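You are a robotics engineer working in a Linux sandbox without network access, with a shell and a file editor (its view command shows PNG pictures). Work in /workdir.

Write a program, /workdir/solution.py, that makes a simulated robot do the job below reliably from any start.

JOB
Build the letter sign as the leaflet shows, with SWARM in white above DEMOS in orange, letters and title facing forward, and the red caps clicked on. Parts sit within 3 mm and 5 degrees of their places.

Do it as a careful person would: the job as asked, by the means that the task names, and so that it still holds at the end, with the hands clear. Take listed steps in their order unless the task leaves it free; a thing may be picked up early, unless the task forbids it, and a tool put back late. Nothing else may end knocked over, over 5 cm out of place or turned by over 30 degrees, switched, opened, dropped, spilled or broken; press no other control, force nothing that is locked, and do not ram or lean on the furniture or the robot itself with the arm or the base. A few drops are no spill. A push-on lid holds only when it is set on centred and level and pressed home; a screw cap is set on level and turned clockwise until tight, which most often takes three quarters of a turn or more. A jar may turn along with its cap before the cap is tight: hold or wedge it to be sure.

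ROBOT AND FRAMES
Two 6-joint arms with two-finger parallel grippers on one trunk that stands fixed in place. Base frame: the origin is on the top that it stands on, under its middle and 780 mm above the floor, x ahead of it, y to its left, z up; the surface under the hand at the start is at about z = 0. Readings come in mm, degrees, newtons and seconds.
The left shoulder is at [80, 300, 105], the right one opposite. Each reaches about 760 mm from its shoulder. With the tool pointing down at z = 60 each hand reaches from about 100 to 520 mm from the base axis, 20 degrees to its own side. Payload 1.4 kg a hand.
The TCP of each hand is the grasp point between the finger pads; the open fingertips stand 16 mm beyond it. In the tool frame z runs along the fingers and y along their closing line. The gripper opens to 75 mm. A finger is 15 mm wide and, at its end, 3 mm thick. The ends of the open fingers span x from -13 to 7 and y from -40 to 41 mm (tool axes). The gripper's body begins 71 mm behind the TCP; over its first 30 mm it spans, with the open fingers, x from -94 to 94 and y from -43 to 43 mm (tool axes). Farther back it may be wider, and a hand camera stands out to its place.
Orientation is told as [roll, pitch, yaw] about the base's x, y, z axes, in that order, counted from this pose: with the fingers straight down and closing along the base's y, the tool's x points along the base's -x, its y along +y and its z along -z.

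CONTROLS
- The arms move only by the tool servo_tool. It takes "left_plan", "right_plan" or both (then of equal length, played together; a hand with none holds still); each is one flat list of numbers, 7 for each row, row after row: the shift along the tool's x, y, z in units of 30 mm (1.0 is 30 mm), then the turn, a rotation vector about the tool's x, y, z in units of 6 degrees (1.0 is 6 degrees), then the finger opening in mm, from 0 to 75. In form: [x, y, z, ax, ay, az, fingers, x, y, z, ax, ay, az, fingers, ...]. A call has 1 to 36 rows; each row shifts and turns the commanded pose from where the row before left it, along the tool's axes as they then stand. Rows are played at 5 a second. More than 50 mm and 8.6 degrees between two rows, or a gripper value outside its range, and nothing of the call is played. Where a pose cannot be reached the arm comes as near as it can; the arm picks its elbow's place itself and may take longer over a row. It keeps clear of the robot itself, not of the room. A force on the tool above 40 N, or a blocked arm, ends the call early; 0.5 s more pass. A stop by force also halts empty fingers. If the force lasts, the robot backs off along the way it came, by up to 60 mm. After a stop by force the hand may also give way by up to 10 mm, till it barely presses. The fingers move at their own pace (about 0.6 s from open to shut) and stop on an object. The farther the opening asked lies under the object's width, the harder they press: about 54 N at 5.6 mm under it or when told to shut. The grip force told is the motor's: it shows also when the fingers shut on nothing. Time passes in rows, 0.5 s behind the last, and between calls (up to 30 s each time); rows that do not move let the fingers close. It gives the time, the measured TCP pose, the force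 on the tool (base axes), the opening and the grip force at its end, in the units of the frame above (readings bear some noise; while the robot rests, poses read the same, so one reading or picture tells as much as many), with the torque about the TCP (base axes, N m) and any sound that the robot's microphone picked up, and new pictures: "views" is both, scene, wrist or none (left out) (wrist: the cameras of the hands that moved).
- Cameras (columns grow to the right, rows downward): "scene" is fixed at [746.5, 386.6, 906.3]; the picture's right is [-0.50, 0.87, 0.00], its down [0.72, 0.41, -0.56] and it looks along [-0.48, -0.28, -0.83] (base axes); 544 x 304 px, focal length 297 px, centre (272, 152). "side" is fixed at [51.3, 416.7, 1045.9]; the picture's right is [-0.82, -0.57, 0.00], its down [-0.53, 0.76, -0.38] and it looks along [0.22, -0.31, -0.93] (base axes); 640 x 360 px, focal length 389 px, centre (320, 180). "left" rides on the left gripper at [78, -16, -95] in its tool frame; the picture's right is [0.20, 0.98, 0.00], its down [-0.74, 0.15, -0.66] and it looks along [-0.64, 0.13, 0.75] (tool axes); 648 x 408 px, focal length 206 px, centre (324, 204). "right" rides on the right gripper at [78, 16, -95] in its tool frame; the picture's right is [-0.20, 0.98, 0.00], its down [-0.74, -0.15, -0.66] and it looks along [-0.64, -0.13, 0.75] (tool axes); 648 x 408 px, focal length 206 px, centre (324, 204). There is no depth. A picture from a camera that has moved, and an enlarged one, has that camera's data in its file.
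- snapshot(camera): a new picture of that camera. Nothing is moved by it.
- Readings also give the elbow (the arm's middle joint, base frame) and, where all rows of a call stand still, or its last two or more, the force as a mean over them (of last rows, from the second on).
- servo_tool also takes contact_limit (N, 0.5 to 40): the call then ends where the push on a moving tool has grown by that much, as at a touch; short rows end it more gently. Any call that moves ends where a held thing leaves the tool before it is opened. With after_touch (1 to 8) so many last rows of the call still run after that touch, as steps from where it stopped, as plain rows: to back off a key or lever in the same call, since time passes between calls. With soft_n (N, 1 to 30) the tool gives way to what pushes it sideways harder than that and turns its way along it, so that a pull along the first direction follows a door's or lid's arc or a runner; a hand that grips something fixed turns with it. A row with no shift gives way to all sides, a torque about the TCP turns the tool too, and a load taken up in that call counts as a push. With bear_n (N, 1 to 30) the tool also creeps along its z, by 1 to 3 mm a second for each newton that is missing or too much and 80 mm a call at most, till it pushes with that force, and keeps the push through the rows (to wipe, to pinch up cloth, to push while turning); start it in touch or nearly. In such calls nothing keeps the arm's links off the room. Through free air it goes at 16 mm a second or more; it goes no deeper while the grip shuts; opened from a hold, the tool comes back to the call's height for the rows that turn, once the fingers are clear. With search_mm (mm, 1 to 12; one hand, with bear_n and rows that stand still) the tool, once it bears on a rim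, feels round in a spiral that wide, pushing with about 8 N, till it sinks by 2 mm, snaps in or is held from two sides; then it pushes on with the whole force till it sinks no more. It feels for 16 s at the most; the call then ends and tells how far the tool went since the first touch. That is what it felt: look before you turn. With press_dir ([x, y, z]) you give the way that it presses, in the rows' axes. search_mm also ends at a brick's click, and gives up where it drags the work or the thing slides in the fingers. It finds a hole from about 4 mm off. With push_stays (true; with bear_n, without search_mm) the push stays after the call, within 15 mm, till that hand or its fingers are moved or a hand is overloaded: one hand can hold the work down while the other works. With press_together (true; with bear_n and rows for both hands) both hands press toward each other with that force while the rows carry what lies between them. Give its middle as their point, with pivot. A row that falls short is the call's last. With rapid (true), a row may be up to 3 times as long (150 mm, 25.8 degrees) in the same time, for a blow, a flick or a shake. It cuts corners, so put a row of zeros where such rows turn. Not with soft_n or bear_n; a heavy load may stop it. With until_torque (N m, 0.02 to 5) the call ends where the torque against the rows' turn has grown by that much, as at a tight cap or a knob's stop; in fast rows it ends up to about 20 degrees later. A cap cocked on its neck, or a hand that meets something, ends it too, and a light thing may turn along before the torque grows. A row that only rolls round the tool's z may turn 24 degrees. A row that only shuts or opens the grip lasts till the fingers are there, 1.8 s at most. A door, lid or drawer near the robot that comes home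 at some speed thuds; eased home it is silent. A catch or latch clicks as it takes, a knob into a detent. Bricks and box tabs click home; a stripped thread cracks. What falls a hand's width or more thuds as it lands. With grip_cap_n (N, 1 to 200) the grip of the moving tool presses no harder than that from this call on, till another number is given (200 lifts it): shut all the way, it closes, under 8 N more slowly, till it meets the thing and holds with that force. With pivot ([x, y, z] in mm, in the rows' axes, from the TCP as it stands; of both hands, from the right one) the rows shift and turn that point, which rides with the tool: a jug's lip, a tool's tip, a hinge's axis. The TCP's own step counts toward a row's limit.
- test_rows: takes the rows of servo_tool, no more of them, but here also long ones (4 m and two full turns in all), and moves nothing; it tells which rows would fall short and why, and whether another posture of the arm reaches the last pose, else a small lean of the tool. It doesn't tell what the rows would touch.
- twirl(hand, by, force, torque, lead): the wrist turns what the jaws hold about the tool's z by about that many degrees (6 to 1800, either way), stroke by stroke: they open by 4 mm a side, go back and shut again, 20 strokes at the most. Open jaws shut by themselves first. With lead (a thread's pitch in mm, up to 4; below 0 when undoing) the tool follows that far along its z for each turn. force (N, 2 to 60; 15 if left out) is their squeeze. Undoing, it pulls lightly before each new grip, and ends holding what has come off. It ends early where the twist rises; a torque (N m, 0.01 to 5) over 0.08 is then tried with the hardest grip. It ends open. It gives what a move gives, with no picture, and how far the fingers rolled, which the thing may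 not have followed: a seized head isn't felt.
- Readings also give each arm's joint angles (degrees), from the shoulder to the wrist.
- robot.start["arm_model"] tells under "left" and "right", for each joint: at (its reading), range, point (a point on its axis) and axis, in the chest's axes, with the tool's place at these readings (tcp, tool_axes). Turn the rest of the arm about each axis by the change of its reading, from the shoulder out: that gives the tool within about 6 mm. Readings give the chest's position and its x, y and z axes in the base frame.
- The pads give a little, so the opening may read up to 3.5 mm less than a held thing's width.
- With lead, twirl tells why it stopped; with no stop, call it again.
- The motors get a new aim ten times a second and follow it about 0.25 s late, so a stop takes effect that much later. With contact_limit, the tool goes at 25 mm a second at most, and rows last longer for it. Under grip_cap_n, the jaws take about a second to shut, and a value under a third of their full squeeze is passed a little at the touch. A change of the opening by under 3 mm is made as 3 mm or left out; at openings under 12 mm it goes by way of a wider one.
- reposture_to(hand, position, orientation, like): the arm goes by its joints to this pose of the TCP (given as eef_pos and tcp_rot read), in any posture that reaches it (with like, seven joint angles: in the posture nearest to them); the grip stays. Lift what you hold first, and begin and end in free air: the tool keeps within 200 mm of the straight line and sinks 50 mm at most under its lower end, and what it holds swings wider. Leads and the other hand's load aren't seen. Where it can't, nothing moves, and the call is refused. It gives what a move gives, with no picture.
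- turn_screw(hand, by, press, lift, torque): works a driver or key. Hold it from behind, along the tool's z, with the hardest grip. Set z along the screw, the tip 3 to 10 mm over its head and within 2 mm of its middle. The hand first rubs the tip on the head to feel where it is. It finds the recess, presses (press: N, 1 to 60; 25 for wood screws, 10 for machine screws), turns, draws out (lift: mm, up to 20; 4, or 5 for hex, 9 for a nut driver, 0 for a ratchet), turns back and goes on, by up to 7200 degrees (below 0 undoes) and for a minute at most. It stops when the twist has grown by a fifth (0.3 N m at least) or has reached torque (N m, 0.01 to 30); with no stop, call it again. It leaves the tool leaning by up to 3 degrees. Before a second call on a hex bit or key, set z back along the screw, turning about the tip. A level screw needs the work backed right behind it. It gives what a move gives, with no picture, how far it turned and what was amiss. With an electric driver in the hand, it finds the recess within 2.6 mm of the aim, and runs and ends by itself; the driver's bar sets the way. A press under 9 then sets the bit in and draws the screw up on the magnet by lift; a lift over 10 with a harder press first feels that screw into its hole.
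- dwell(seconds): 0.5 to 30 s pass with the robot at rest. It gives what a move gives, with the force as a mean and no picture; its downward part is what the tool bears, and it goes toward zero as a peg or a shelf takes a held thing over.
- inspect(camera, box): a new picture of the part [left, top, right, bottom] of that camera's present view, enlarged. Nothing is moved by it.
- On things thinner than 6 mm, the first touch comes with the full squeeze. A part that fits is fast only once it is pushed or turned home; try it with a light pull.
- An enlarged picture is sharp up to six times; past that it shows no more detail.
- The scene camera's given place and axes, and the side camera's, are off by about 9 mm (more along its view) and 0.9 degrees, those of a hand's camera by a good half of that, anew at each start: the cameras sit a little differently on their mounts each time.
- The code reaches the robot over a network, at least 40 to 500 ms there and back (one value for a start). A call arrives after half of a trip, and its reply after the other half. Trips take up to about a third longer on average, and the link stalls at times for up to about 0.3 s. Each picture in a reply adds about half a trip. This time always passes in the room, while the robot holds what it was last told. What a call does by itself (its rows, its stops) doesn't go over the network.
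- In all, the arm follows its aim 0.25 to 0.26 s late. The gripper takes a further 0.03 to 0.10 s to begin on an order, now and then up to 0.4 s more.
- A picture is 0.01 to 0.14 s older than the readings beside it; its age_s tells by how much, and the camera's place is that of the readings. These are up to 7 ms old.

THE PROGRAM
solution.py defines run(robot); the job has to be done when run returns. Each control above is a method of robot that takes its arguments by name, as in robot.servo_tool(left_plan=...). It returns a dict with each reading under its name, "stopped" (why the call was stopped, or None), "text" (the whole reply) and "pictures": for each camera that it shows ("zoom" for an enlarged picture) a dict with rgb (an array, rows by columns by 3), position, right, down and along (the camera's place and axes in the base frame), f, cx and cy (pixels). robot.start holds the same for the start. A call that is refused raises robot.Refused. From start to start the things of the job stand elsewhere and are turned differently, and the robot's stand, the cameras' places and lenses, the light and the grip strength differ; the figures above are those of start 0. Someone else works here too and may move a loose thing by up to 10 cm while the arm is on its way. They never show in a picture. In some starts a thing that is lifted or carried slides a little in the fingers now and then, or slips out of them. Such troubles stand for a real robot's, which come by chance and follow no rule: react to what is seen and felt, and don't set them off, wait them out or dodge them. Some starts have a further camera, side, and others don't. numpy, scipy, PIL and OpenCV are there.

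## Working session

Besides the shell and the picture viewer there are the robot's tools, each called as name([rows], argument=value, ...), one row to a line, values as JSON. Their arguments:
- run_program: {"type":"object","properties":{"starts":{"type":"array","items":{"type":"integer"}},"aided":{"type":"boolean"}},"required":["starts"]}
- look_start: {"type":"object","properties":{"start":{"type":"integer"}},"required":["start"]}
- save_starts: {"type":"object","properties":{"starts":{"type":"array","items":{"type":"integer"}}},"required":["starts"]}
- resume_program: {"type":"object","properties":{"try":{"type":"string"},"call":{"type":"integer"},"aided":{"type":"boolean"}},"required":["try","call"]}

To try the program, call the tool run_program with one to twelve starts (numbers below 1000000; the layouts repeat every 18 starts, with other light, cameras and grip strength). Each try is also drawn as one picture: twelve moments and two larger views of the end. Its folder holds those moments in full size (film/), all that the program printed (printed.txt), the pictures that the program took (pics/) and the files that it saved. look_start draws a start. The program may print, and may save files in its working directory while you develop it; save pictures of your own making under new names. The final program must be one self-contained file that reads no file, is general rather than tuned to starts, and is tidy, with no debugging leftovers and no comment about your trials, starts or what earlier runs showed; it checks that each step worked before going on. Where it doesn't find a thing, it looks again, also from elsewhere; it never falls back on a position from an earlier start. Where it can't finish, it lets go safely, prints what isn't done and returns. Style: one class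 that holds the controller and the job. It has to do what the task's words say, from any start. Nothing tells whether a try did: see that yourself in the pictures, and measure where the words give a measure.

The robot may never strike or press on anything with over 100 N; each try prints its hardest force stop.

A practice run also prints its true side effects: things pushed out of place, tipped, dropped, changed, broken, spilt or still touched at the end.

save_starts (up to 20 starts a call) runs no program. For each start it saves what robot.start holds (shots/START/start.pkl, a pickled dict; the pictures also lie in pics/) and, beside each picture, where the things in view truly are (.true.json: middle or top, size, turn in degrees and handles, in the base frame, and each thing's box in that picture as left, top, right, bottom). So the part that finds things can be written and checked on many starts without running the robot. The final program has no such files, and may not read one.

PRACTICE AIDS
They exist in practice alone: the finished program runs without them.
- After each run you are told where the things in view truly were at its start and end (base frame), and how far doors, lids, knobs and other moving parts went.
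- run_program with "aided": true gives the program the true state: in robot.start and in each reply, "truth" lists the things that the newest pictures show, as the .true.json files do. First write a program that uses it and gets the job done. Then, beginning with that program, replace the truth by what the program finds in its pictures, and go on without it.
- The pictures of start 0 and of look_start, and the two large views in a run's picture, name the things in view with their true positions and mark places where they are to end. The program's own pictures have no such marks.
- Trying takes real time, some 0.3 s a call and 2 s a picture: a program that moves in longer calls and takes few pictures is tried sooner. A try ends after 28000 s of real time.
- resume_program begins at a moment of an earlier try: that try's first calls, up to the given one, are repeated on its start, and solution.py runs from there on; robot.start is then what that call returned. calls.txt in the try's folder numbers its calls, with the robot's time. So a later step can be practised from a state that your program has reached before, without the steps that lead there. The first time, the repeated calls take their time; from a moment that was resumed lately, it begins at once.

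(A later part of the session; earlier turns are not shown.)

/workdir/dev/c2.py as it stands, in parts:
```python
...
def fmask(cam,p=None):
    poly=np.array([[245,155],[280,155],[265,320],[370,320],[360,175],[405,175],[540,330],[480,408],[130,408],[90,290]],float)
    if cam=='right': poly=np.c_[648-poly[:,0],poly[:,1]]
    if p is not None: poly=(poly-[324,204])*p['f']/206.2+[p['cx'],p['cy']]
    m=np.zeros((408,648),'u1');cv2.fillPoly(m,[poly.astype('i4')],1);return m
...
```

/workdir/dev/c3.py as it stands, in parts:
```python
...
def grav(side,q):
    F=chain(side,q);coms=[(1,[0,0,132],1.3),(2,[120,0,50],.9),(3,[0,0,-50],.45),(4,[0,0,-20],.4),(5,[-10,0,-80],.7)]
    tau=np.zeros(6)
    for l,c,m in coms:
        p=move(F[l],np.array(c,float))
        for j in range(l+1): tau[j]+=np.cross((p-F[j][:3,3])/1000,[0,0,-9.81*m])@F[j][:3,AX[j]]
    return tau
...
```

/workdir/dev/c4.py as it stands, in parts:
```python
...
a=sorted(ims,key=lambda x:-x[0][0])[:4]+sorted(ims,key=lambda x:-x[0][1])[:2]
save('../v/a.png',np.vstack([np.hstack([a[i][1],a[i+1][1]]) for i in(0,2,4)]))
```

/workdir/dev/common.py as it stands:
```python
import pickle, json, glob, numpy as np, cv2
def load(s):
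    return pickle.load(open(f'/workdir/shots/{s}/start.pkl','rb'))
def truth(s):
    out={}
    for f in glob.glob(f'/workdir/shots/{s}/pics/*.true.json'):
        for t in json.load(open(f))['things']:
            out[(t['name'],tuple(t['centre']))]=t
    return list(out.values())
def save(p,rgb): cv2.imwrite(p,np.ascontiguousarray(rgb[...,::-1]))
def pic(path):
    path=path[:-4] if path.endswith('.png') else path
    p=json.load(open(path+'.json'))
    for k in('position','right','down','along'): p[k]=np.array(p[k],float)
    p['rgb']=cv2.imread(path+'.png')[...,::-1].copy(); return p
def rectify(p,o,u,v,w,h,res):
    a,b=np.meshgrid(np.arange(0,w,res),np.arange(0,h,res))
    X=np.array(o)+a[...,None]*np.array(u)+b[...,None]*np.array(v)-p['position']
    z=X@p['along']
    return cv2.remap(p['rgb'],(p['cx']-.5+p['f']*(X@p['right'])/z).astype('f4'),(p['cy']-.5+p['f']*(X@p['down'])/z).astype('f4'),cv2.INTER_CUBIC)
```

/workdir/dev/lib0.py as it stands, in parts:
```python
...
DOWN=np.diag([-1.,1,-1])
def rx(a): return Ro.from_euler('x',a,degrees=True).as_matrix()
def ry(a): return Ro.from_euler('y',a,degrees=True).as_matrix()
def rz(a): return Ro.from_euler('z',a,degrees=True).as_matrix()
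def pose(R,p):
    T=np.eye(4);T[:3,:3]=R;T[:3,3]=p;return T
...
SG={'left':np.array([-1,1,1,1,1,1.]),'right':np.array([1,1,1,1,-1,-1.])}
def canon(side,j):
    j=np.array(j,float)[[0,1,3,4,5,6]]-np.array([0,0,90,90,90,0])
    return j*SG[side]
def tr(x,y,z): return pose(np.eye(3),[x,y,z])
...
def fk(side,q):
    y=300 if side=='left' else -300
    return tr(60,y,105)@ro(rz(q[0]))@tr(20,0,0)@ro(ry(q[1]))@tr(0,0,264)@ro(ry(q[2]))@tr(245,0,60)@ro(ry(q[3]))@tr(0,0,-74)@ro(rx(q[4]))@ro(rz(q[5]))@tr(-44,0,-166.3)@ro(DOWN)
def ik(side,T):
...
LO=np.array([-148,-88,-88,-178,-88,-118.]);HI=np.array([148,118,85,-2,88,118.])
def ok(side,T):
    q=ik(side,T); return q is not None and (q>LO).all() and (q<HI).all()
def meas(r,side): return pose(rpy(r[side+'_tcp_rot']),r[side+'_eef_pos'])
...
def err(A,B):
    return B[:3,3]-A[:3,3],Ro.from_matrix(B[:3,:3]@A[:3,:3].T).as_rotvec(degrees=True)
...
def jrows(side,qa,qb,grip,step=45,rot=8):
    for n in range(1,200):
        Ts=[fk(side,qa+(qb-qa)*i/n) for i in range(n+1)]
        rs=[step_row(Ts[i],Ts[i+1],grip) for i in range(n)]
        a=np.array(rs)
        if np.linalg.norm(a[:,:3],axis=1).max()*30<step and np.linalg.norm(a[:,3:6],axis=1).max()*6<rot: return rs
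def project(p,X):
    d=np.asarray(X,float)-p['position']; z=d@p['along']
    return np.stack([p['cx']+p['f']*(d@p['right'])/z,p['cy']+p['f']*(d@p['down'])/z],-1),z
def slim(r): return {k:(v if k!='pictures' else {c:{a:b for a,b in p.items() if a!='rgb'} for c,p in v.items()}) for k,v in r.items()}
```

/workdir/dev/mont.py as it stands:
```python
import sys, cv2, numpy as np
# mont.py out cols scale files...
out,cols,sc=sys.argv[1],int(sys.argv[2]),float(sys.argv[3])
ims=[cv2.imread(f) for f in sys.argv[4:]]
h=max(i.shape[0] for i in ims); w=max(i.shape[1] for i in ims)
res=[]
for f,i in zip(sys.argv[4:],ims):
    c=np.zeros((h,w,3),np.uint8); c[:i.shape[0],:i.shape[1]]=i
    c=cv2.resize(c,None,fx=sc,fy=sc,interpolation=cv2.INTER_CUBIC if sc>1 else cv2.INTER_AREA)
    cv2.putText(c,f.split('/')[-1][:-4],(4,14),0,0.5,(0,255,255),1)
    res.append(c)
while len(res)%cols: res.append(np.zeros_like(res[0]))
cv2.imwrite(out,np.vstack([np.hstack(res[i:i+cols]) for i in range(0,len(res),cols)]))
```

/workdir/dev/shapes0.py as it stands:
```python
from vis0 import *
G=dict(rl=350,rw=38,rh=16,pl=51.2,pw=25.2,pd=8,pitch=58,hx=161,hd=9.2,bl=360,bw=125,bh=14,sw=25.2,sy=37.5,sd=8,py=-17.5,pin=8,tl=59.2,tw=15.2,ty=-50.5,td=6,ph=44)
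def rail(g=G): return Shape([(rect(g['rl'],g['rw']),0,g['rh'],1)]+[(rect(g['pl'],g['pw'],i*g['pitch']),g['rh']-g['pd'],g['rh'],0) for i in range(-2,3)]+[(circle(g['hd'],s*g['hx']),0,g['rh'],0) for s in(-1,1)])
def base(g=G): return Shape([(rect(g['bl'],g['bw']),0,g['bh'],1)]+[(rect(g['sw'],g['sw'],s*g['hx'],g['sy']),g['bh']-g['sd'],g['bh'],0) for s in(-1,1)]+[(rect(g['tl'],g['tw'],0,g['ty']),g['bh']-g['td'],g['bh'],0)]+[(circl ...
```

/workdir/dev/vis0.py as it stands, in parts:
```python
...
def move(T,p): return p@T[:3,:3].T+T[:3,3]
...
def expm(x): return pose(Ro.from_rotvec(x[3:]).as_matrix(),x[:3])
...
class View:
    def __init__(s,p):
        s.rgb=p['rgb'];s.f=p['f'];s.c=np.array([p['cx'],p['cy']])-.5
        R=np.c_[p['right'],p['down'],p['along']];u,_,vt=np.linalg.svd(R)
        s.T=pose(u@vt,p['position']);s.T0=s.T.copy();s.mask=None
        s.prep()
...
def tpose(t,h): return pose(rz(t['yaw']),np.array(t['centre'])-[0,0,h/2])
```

View /workdir/v/a.png

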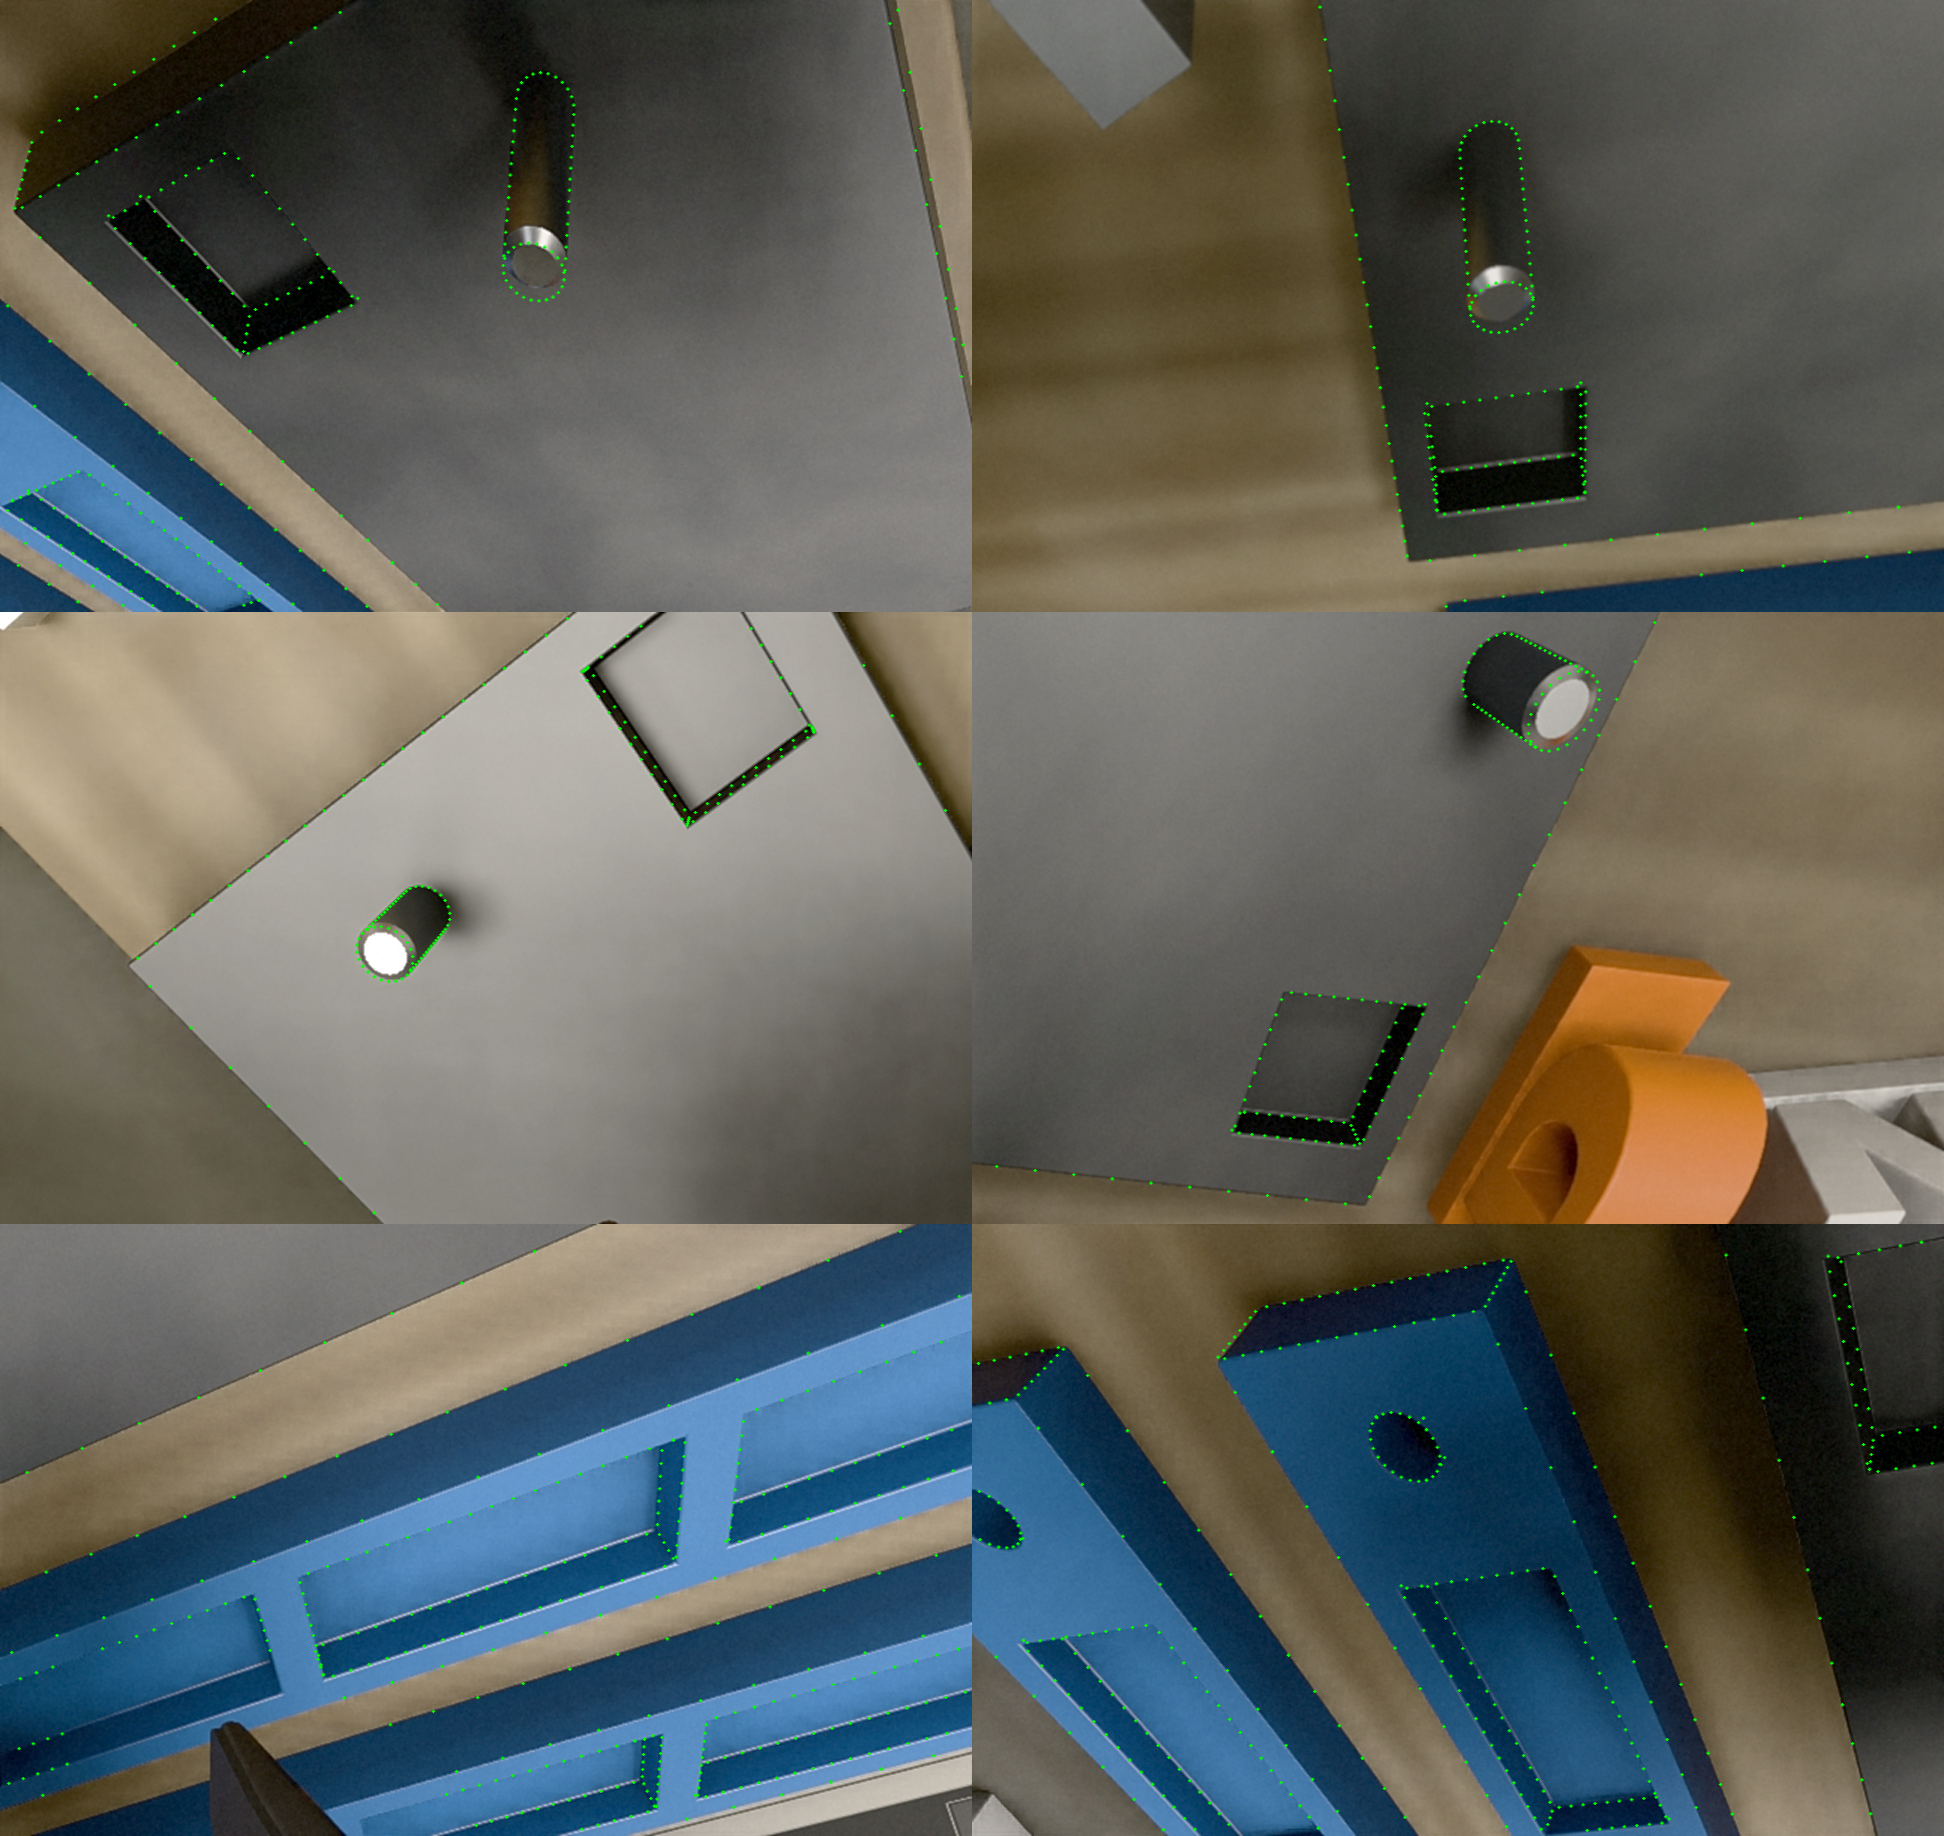

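```bash
cd /workdir/dev; cat > c5.py <<'E'
from c3 import *
def prep(D,s,cam):
    DD=[d for d in D if d['s']==s and d['cam']==cam]
    prev=None
    for d in DD:
        d['q']=ik(cam,meas(d['r'],cam));d['q']=.5*(d['q']+canon(cam,d['r'][cam+'_joint angles']))
        d['dir']=np.sign(d['q']-prev) if prev is not None else np.zeros(6);prev=d['q']
        d['g']=grav(cam,d['q'])
    DD=[d for d in DD if 'up' in d]
    M=[inv(fk(cam,d['q']))@d['T0'] for d in DD];M0=pose(Ro.from_matrix([m[:3,:3] for m in M]).mean().as_matrix(),np.mean([m[:3,3] for m in M],0))
    return DD,M0,M
U=np.array([1,1,1,.01745,.01745,.01745])
if __name__=='__main__':
 for s in(3,10):
  for cam in SG:
    DD,M0,M=prep(D,s,cam)
    print(s,cam,len(DD),'mount scatter',np.std([m[:3,3] for m in M],0))
    for mode in ('off+wt','off+wt+wr','off+wt+g','off+wt+g+dir','off+wt+g+dir+sg','off+wt+g+dir+sg+scale'):
        def f(x,raw=False):
            out=[]
            for d in DD:
                q=d['q']+x[:6]
                if '+g' in mode: q=q+x[12:18]*d['g']
                if 'dir' in mode: q=q+x[18:24]*d['dir']*(np.abs(d['g'])<.3)
                if 'sg' in mode: q=q+x[24:30]*np.tanh(d['g']/.05)
                if 'scale' in mode: q=q+x[30:36]*d['q']/100
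                T=tr(*x[36:39])@(expm(np.r_[0,0,0,x[39:42]*.01745]) if 'wr' in mode else np.eye(4))@fk(cam,q)@expm(x[6:12]*U)@M0
                e=err(T,d['T']);out.append(np.r_[e[0],e[1]])
            out=np.array(out)
            if raw: return out
            return np.r_[(out*[1,1,1,4,4,4]).ravel(),x*np.r_[[.1]*6,[.1]*3,[.5]*3,[.3]*24,[.03]*3,[.3]*3]]
        x=least_squares(f,np.zeros(42),loss='soft_l1').x
        print('  ',mode,'rms',1.48*np.median(np.abs(f(x,True)),0))
        if mode in('off+wt','off+wt+g+dir+sg'): print('      ',x[:6],x[6:12],x[36:39],*((x[12:18],x[18:24],x[24:30]) if 'sg' in mode else ()))
E
python3 c5.py
```

```text
3 left 23 mount scatter [0.33 0.23 0.15]
   off+wt rms [0.55 0.63 0.5  0.34 0.2  0.25]
       [ 0.    0.12 -0.86  1.47 -0.07  2.22] [ 1.94 -0.45 -9.79 -0.05 -0.27 -0.07] [ 1.78  2.17 -5.17]
   off+wt+wr rms [0.62 0.65 0.4  0.19 0.14 0.29]
   off+wt+g rms [0.39 0.58 0.54 0.28 0.1  0.25]
   off+wt+g+dir rms [0.42 0.25 0.51 0.33 0.11 0.13]
   off+wt+g+dir+sg rms [0.49 0.32 0.59 0.29 0.11 0.11]
       [ 0.08  0.17 -2.06  1.44 -0.06  2.13] [ 1.93 -0.26 -8.77 -0.1  -0.29 -0.08] [ 0.99  2.02 -3.93] [ 0.    0.01  0.26 -0.04  0.09  0.02] [-0.12  0.    0.   -0.09 -0.1  -0.06] [-0.    0.02 -0.22  0.11 -0.05 -0.1 ]
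   off+wt+g+dir+sg+scale rms [0.48 0.26 0.6  0.29 0.09 0.11]
3 right 16 mount scatter [0.45 0.87 0.3 ]
   off+wt rms [0.6  0.81 1.   0.36 0.13 0.11]
       [ 0.13  0.33  0.13  1.41 -1.19  2.78] [-8.94 -4.09 11.69  0.02  0.13  0.  ] [ 4.35  3.32 -2.87]
   off+wt+wr rms [0.47 0.51 0.31 0.2  0.13 0.17]
   off+wt+g rms [0.59 0.56 0.75 0.26 0.09 0.13]
   off+wt+g+dir rms [0.43 0.4  0.89 0.24 0.11 0.15]
   off+wt+g+dir+sg rms [0.39 0.42 0.94 0.25 0.11 0.15]
       [ 0.13 -0.03  1.55  1.38 -1.19  2.81] [-8.84 -4.29 12.43  0.05  0.13  0.01] [ 4.39  3.52 -2.19] [-0.    0.05 -0.31  0.51  0.82  0.02] [-0.05  0.   -0.   -0.09  0.01 -0.04] [ 0.   -0.    0.17 -0.01 -0.1   0.04]
   off+wt+g+dir+sg+scale rms [0.33 0.52 0.93 0.19 0.07 0.11]
10 left 24 mount scatter [0.52 0.36 0.17]
   off+wt rms [0.67 0.8  0.81 0.34 0.16 0.2 ]
       [-0.02  0.1  -0.25  3.19  1.07 -0.56] [ 0.61 -2.71  1.83 -0.21  0.6   0.1 ] [11.3  -2.   -4.04]
   off+wt+wr rms [0.56 0.79 0.63 0.16 0.19 0.18]
   off+wt+g rms [0.6  0.84 0.83 0.3  0.15 0.19]
   off+wt+g+dir rms [0.58 0.5  0.77 0.24 0.11 0.15]
   off+wt+g+dir+sg rms [0.58 0.51 0.79 0.24 0.08 0.13]
       [-0.14 -0.13 -0.73  2.68  1.08 -0.48] [ 0.41 -2.5   1.34 -0.25  0.56  0.09] [11.49 -1.66 -2.67] [-0.    0.04  0.2   0.29 -1.06 -0.22] [-0.11  0.    0.   -0.03 -0.13 -0.09] [ 0.   -0.01 -0.08  0.04  0.08 -0.24]
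   off+wt+g+dir+sg+scale rms [0.54 0.55 0.71 0.22 0.09 0.12]
10 right 27 mount scatter [0.46 0.87 0.2 ]
   off+wt rms [0.73 0.75 0.6  0.39 0.19 0.2 ]
       [-0.57 -0.02 -0.35 -1.87  1.23 -1.39] [ 0.86 -5.93  2.73 -0.04  0.62  0.21] [-10.85  -1.31  -1.57]
   off+wt+wr rms [0.51 0.74 0.47 0.17 0.11 0.23]
   off+wt+g rms [0.65 0.43 0.43 0.3  0.12 0.2 ]
   off+wt+g+dir rms [0.41 0.47 0.52 0.27 0.12 0.07]
   off+wt+g+dir+sg rms [0.45 0.44 0.51 0.27 0.12 0.09]
       [-0.48 -0.21 -2.65 -2.11  1.13 -1.45] [ 0.49 -5.91  3.21 -0.08  0.59  0.21] [-10.75  -1.65   0.01] [ 0.    0.07  0.55  0.24  0.05 -0.03] [-0.14 -0.1   0.    0.05 -0.17 -0.01] [ 0.   -0.22 -0.29 -0.05  0.02 -0.11]
   off+wt+g+dir+sg+scale rms [0.45 0.41 0.51 0.28 0.12 0.07]
```

```bash
cd /workdir/dev; cat > l1.py <<'E'
from c2 import *
D,g,OB=pickle.load(open('c2.pkl','rb'))
tiles=[]
for name in 'swarmdeo':
    c=[]
    for d in D:
        if 'up' not in d: continue
        for f in [d['f']]+([d['zoom']] if 'zoom' in d else []):
            p=json.load(open(f[:-4]+'.json'))
            for t in truth(d['s']):
                if t['name']!='sign letter '+name or t['tilt']: continue
                T=tpose(t,52);e=move(inv(T),d['T'][:3,3])-[0,0,28];dist=np.linalg.norm(e)
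                P=move(inv(d['T'])@T,np.array([[x,0,z] for x in(-25,25) for z in(0,52)]));uv=P[:,:2]/P[:,2:]*p['f']+[p['cx'],p['cy']]
                if (P[:,2]<0).any() or (uv<0).any() or (uv>[648,408]).any(): continue
                if fmask(d['cam'],p)[uv[:,1].astype(int),uv[:,0].astype(int)].any(): continue
                c.append((abs(e[1])/dist*p['f']/P[:,2].mean()*(dist/P[:,2].mean())**.5,f,d,T,np.sign(e[1])))
    c.sort(key=lambda x:-x[0]);row=[]
    for sc,f,d,T,sg in c[:3]:
        p=pic(f);p['position']=d['T'][:3,3];p['right'],p['down'],p['along']=d['T'][:3,:3].T
        im=rectify(p,move(T,np.array([-30,sg*10,56])),T[:3,0],-T[:3,2],60,60,.2);im=(255*(im/255.)**.7).astype('u1')
        cv2.putText(im,'%s %.1f'%(f[-20:-4],sc),(0,12),0,.45,(255,255,0),1);row.append(im)
    tiles.append(np.vstack(row))
save('../v/a.png',np.vstack([np.hstack(tiles[:4]),np.hstack(tiles[4:])]))
E
python3 l1.py
```

```text
(no output)
```

View /workdir/v/a.png

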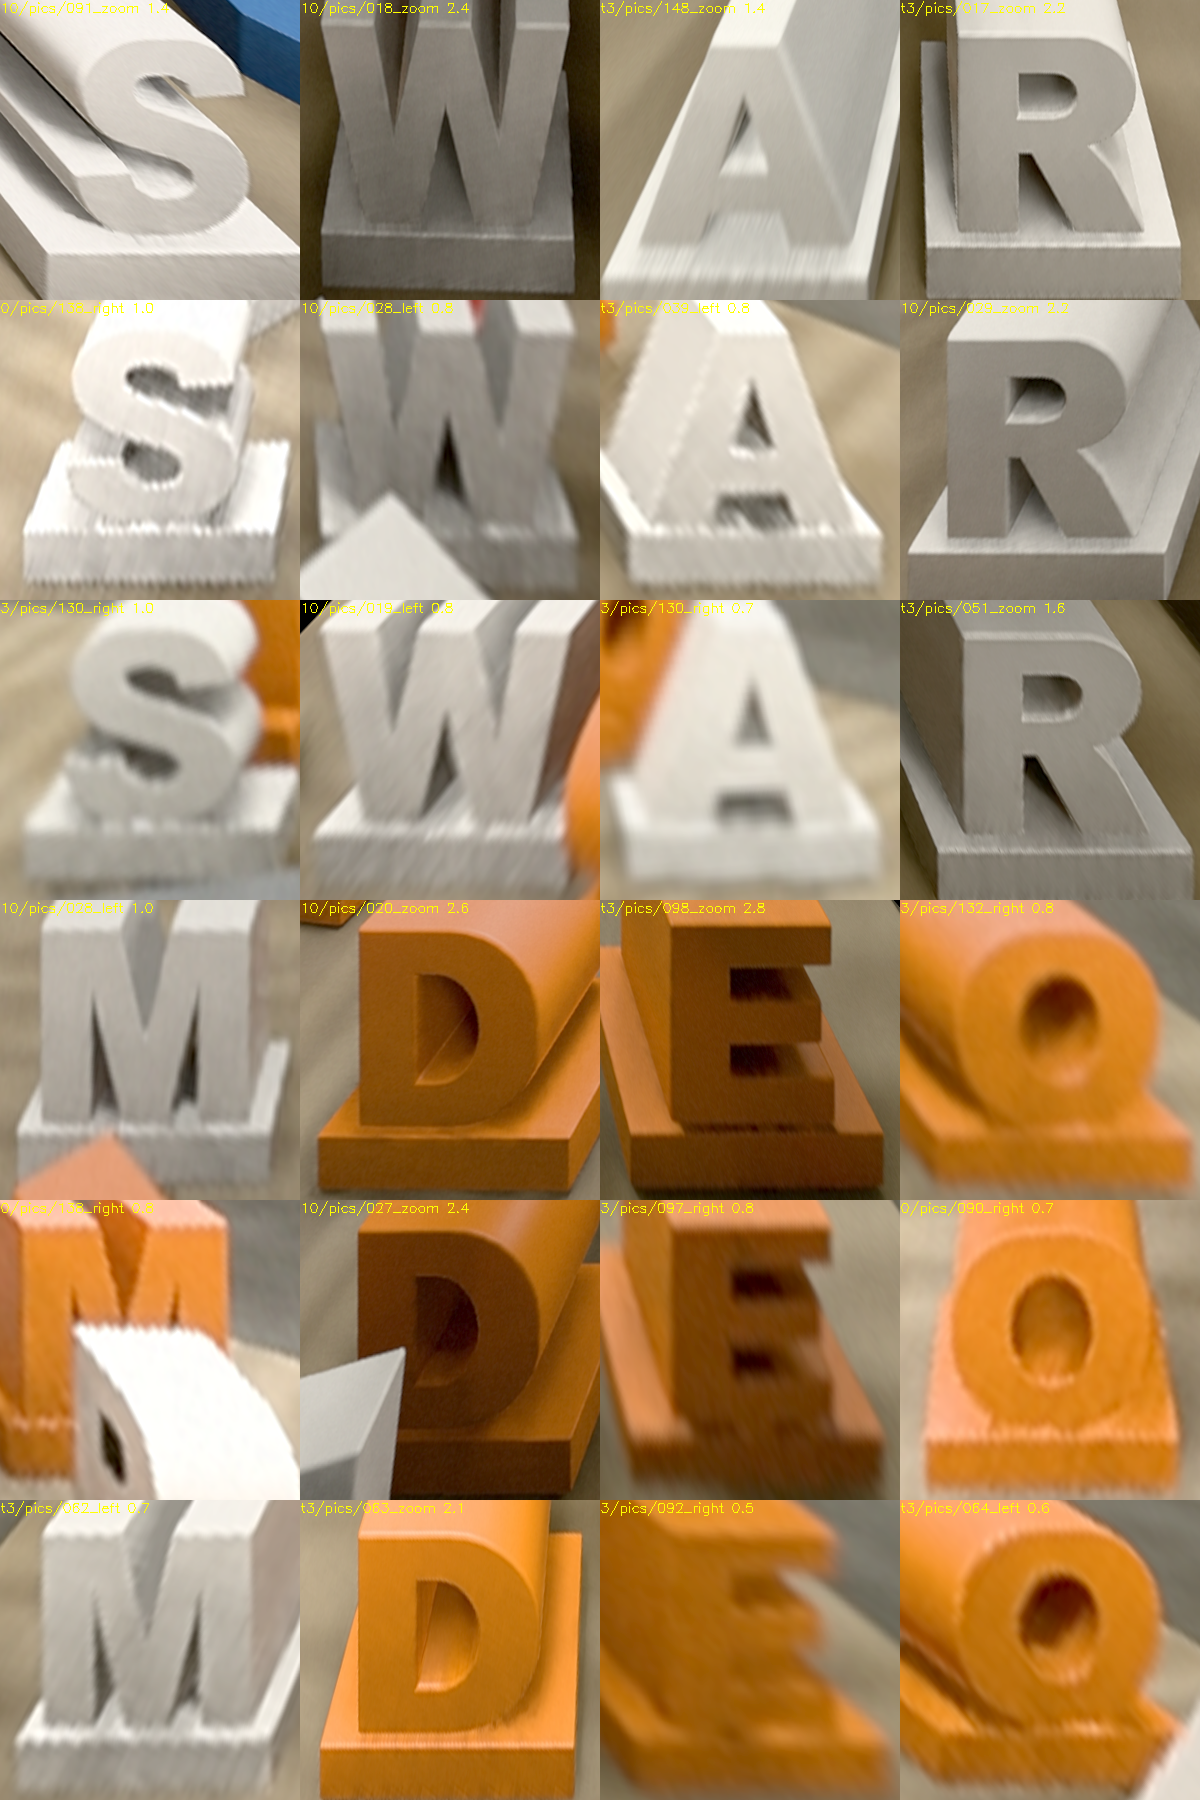

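```bash
cd /workdir/dev; cat > e3.py <<'E'
def run(robot):
    rng=np.random.default_rng(int(robot.start['pictures']['scene']['position'][0])%1000)
    truth=robot.start['truth']
    Q={s:ik(s,meas(robot.start,s)) for s in SG}
    log=[]
    def go(s,q,views='none',grip=75):
        rs=jrows(s,Q[s],q,grip,70,16)+[[0]*6+[grip]]*2
        r=robot.servo_tool(**{s+'_plan':sum(rs,[])},views=views,rapid=True); Q[s]=q
        if r['stopped'] or 'short' in r['text']: print(r['stopped'],[l for l in r['text'].split('\n') if 'short' in l])
        return r
    def zoom(cam,pic,X,half,r,tag):
        uv,z=project(pic,X); H,W=pic['rgb'].shape[:2]; w=max(pic['f']*half/z,W/12);h=w*H/W
        u=np.clip(uv[0],w,W-w);v=np.clip(uv[1],h,H-h)
        r2=robot.inspect(camera=cam,box=[int(u-w),int(v-h),int(u+w),int(v+h)]); log.append((tag,cam,Q.get(cam),slim(r),slim(r2)))
    park={'left':np.array([50,-10,0,-40,0,0.]),'right':np.array([-50,-10,0,-40,0,0.])}
    b=[t for t in truth if t['name']=='sign base'][0]['centre']
    go('right',park['right'])
    if abs(robot.start['pictures']['side']['position'][0]+636.9)<1:
        for yaw in (-100,-85,-40,5,50,95):
            T=pose(rz(yaw)@DOWN,[360,230,140]); r=go('left',ik('left',T))
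            zoom('side',robot.start['pictures']['side'],move(T,np.array([-20,0,-70.])),230,r,'grip')
            if yaw in(-40,50):
                r=go('left',Q['left'],grip=20);r=go('left',Q['left'],grip=20)
                zoom('side',robot.start['pictures']['side'],move(T,np.array([0,0,-30.])),130,r,'grip')
    go('left',park['left'])
    for s in SG:
        sg=1 if s=='left' else -1
        mine=[t for t in truth if t['name'] not in('sign base','letter rail') and (t['centre'][1]-b[1])*sg>0]
        for t in mine:
          for rep in range(2):
            best=None
            for k in range(1500):
                X=np.array(t['centre'],float)
                p=[X[0]+rng.uniform(-130,130),X[1]+rng.uniform(-130,130),rng.uniform(85,150)]
                if p[0]>420 or p[0]<120 or (p[2]<135 and p[0]>370 and s=='right'): continue
                T=pose(rx(rng.normal()*12)@ry(rng.normal()*12)@rz(rng.uniform(-150,150))@DOWN,p)
                c=move(T,np.array([78,-16*sg,-95.]));loc=(X-c)@T[:3,:3]
                al=loc@[-.64,.13*sg,.75];u=loc@[.2*sg,.98,0]/al;v=loc@[-.74,.15*sg,-.66]/al
                if al<0 or abs(u)>1.1 or not -.75<v<-.3: continue
                q=ik(s,T)
                if q is None or (q<LO+5).any() or (q>HI-5).any(): continue
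                e=rz(-t['yaw'])@(c-X);d=np.linalg.norm(e)
                sc=(abs(e[1]) if rep==0 else abs(e[0])*.5+abs(e[1])*.8)/d/d*(1+.2*rng.random())
                for o in truth:
                    if o is t or o['name'] in('sign base','letter rail'): continue
                    ray=X+(c-X)*np.linspace(0,1,30)[:,None]-[0,0,20];ray=ray[ray[:,2]<62]
                    if (np.linalg.norm(ray[:,:2]-o['centre'][:2],axis=1)<32).any(): sc*=.4
                if best is None or sc>best[0]: best=(sc,q,T)
            if best is None: continue
            sc,q,T=best
            up=lambda q:(lambda T:next(u for u in (ik(s,tr(0,0,max(0,150-T[2,3]))@T),) ))(fk(s,q))
            def high(q):
                u=up(q);u=q if u is None else u;return np.clip(u,LO+4,HI-4)
            go(s,high(Q[s]));go(s,high(q));r=go(s,q,'wrist');log.append(('full',s,q,slim(r),slim(r)))
            zoom(s,r['pictures'][s],t['centre'],85 if 'riser' not in t['name'] else 120,r,t['name'])
        go(s,high(Q[s]))
        T=pose(rz(-sg*35)@DOWN,[300,b[1]+sg*100,135]) if ok(s,pose(rz(-sg*35)@DOWN,[300,b[1]+sg*100,135])) else pose(DOWN,[300,sg*250,135])
        for g in (75,50,25,0):
            go(s,ik(s,T),grip=g); r=go(s,ik(s,T),'wrist',grip=g);log.append(('fullgrip',s,Q[s],slim(r),slim(r)))
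            r2=robot.inspect(camera=s,box=[216,130,432,266]); log.append(('owngrip',s,Q[s],slim(r),slim(r2)))
        go(s,np.array([Q[s][0],-10,0,-60,0,0])); go(s,park[s])
    pickle.dump(log,open('log.pkl','wb'))
def move(T,p): return p@T[:3,:3].T+T[:3,3]
E
cat lib0.py e3.py > ../solution.py
```

```text
(no output)
```

run_program(starts=[2,14,13], aided=true)

```text
start 2: the program ran to its end; ended at 192 s after 154 calls; force stops 0; side effects: none; picture: runs/005_start2/film.png
truly, at the start (base frame, mm): sign base middle [226.0, 71.0, 28.0], turned -108.0 degrees; title block middle [217.0, -163.0, 20.0], turned 116.0 degrees; letter rail middle [394.0, 82.0, 14.0], turned -90.0 degrees; letter rail middle [463.0, 82.0, 14.0], turned -90.0 degrees; square riser middle [457.0, -168.0, 55.0], turned -90.0 degrees; square riser middle [457.0, -243.0, 55.0], turned -90.0 degrees; sign letter s middle [312.0, -163.0, 32.0], turned -90.0 degrees; sign letter w middle [326.0, 395.0, 32.0], turned -1.0 degrees; sign letter a middle [373.0, -240.0, 32.0], turned 50.0 degrees; sign letter r middle [225.0, 315.0, 32.0], turned -157.0 degrees; sign letter m middle [382.0, 412.0, 32.0], turned -90.0 degrees; sign letter d middle [328.0, 315.0, 32.0], turned 103.0 degrees; sign letter e middle [388.0, -144.0, 32.0], turned -51.0 degrees; sign letter m middle [231.0, 378.0, 32.0], turned -81.0 degrees; sign letter o middle [317.0, -248.0, 32.0], turned -90.0 degrees; sign letter s middle [421.0, 332.0, 32.0], turned -114.0 degrees
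truly, at the end (base frame, mm): sign base middle [226.0, 71.0, 28.0], turned -108.0 degrees; title block middle [217.0, -163.0, 20.0], turned 116.0 degrees; letter rail middle [394.0, 82.0, 14.0], turned -90.0 degrees; letter rail middle [463.0, 82.0, 14.0], turned -90.0 degrees; square riser middle [457.0, -168.0, 55.0], turned -90.0 degrees; square riser middle [457.0, -243.0, 55.0], turned -90.0 degrees; sign letter s middle [312.0, -163.0, 32.0], turned -90.0 degrees; sign letter w middle [326.0, 395.0, 32.0], turned -1.0 degrees; sign letter a middle [373.0, -240.0, 32.0], turned 50.0 degrees; sign letter r middle [225.0, 315.0, 32.0], turned -157.0 degrees; sign letter m middle [382.0, 412.0, 32.0], turned -90.0 degrees; sign letter d middle [328.0, 315.0, 32.0], turned 103.0 degrees; sign letter e middle [388.0, -144.0, 32.0], turned -51.0 degrees; sign letter m middle [231.0, 378.0, 32.0], turned -81.0 degrees; sign letter o middle [317.0, -248.0, 32.0], turned -90.0 degrees; sign letter s middle [421.0, 332.0, 32.0], turned -114.0 degrees

start 14: the program ran to its end; ended at 155 s after 136 calls; force stops 0; side effects: none; picture: runs/005_start14/film.png
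truly, at the start (base frame, mm): sign base middle [281.0, 82.0, 28.0], turned -90.0 degrees; title block middle [422.0, -143.0, 20.0], turned 89.0 degrees; letter rail middle [394.0, 82.0, 14.0], turned -90.0 degrees; letter rail middle [463.0, 82.0, 14.0], turned -90.0 degrees; square riser middle [457.0, -168.0, 55.0], turned -90.0 degrees; square riser middle [457.0, -243.0, 55.0], turned -90.0 degrees; sign letter s middle [355.0, -139.0, 32.0], turned 69.0 degrees; sign letter w middle [317.0, 412.0, 32.0], turned -90.0 degrees; sign letter a middle [369.0, -205.0, 32.0], turned 150.0 degrees; sign letter r middle [254.0, 347.0, 32.0], turned -165.0 degrees; sign letter m middle [376.0, 389.0, 32.0], turned 75.0 degrees; sign letter d middle [317.0, 327.0, 32.0], turned -90.0 degrees; sign letter e middle [247.0, -125.0, 32.0], turned 5.0 degrees; sign letter m middle [252.0, 412.0, 32.0], turned -90.0 degrees; sign letter o middle [249.0, -185.0, 32.0], turned 25.0 degrees; sign letter s middle [374.0, 317.0, 32.0], turned 155.0 degrees
truly, at the end (base frame, mm): sign base middle [281.0, 82.0, 28.0], turned -90.0 degrees; title block middle [422.0, -143.0, 20.0], turned 89.0 degrees; letter rail middle [394.0, 82.0, 14.0], turned -90.0 degrees; letter rail middle [463.0, 82.0, 14.0], turned -90.0 degrees; square riser middle [457.0, -168.0, 55.0], turned -90.0 degrees; square riser middle [457.0, -243.0, 55.0], turned -90.0 degrees; sign letter s middle [355.0, -139.0, 32.0], turned 69.0 degrees; sign letter w middle [317.0, 412.0, 32.0], turned -90.0 degrees; sign letter a middle [369.0, -205.0, 32.0], turned 150.0 degrees; sign letter r middle [254.0, 347.0, 32.0], turned -165.0 degrees; sign letter m middle [376.0, 389.0, 32.0], turned 75.0 degrees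; sign letter d middle [317.0, 327.0, 32.0], turned -90.0 degrees; sign letter e middle [247.0, -125.0, 32.0], turned 5.0 degrees; sign letter m middle [252.0, 412.0, 32.0], turned -90.0 degrees; sign letter o middle [249.0, -185.0, 32.0], turned 25.0 degrees; sign letter s middle [374.0, 317.0, 32.0], turned 155.0 degrees

start 13: the program ran to its end; ended at 211 s after 136 calls; force stops 0; side effects: none; picture: runs/005_start13/film.png
truly, at the start (base frame, mm): sign base middle [281.0, -18.0, 28.0], turned -90.0 degrees; title block middle [314.0, -245.0, 20.0], turned -130.0 degrees; letter rail middle [394.0, -18.0, 14.0], turned -90.0 degrees; letter rail middle [463.0, -18.0, 14.0], turned -90.0 degrees; square riser middle [457.0, -268.0, 55.0], turned -90.0 degrees; square riser middle [457.0, -343.0, 55.0], turned -90.0 degrees; sign letter s middle [316.0, -317.0, 32.0], turned 93.0 degrees; sign letter w middle [464.0, 202.0, 32.0], turned 74.0 degrees; sign letter a middle [382.0, -268.0, 32.0], turned -90.0 degrees; sign letter r middle [215.0, 222.0, 32.0], turned 114.0 degrees; sign letter m middle [382.0, 312.0, 32.0], turned -90.0 degrees; sign letter d middle [317.0, 227.0, 32.0], turned -90.0 degrees; sign letter e middle [377.0, -350.0, 32.0], turned 122.0 degrees; sign letter m middle [292.0, 306.0, 32.0], turned -93.0 degrees; sign letter o middle [168.0, -266.0, 12.0], turned 98.0 degrees; sign letter s middle [380.0, 245.0, 32.0], turned 6.0 degrees
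truly, at the end (base frame, mm): sign base middle [281.0, -18.0, 28.0], turned -90.0 degrees; title block middle [314.0, -245.0, 20.0], turned -130.0 degrees; letter rail middle [394.0, -18.0, 14.0], turned -90.0 degrees; letter rail middle [463.0, -18.0, 14.0], turned -90.0 degrees; square riser middle [457.0, -268.0, 55.0], turned -90.0 degrees; square riser middle [457.0, -343.0, 55.0], turned -90.0 degrees; sign letter s middle [316.0, -317.0, 32.0], turned 93.0 degrees; sign letter w middle [464.0, 202.0, 32.0], turned 74.0 degrees; sign letter a middle [382.0, -268.0, 32.0], turned -90.0 degrees; sign letter r middle [215.0, 222.0, 32.0], turned 114.0 degrees; sign letter m middle [382.0, 312.0, 32.0], turned -90.0 degrees; sign letter d middle [317.0, 227.0, 32.0], turned -90.0 degrees; sign letter e middle [377.0, -350.0, 32.0], turned 122.0 degrees; sign letter m middle [292.0, 306.0, 32.0], turned -93.0 degrees; sign letter o middle [168.0, -266.0, 12.0], turned 98.0 degrees; sign letter s middle [380.0, 245.0, 32.0], turned 6.0 degrees
None ["right hand out of reach, approached as far as the arm can: row 1 (row 1: the arm would meet the robot's body; short by 46.0 mm and 0.0 degrees)"]
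None ['right hand out of reach, approached as far as the arm can: row 4 (row 4: joint 4 at its end (1 is at the shoulder); short by 10.0 mm and 3.0 degrees)']
```

```bash
cd /workdir/dev; cat > ld.py <<'E'
from common import *
def entries(run):
    log=pickle.load(open(f'/workdir/runs/{run}/log.pkl','rb'))
    files=sorted(glob.glob(f'/workdir/runs/{run}/pics/*.png'))[4:]
    assert len(files)==len(log),(len(files),len(log))
    return [(f,)+tuple(l) for f,l in zip(files,log)]
E
python3 mont.py ../v/a.png 3 1 $(python3 -c "
from ld import *
E=entries('005_start2')
print(*[e[0] for e in E if e[1]=='grip'],*[e[0] for e in E if e[1]=='owngrip'][:4])")
```

```text
(no output)
```

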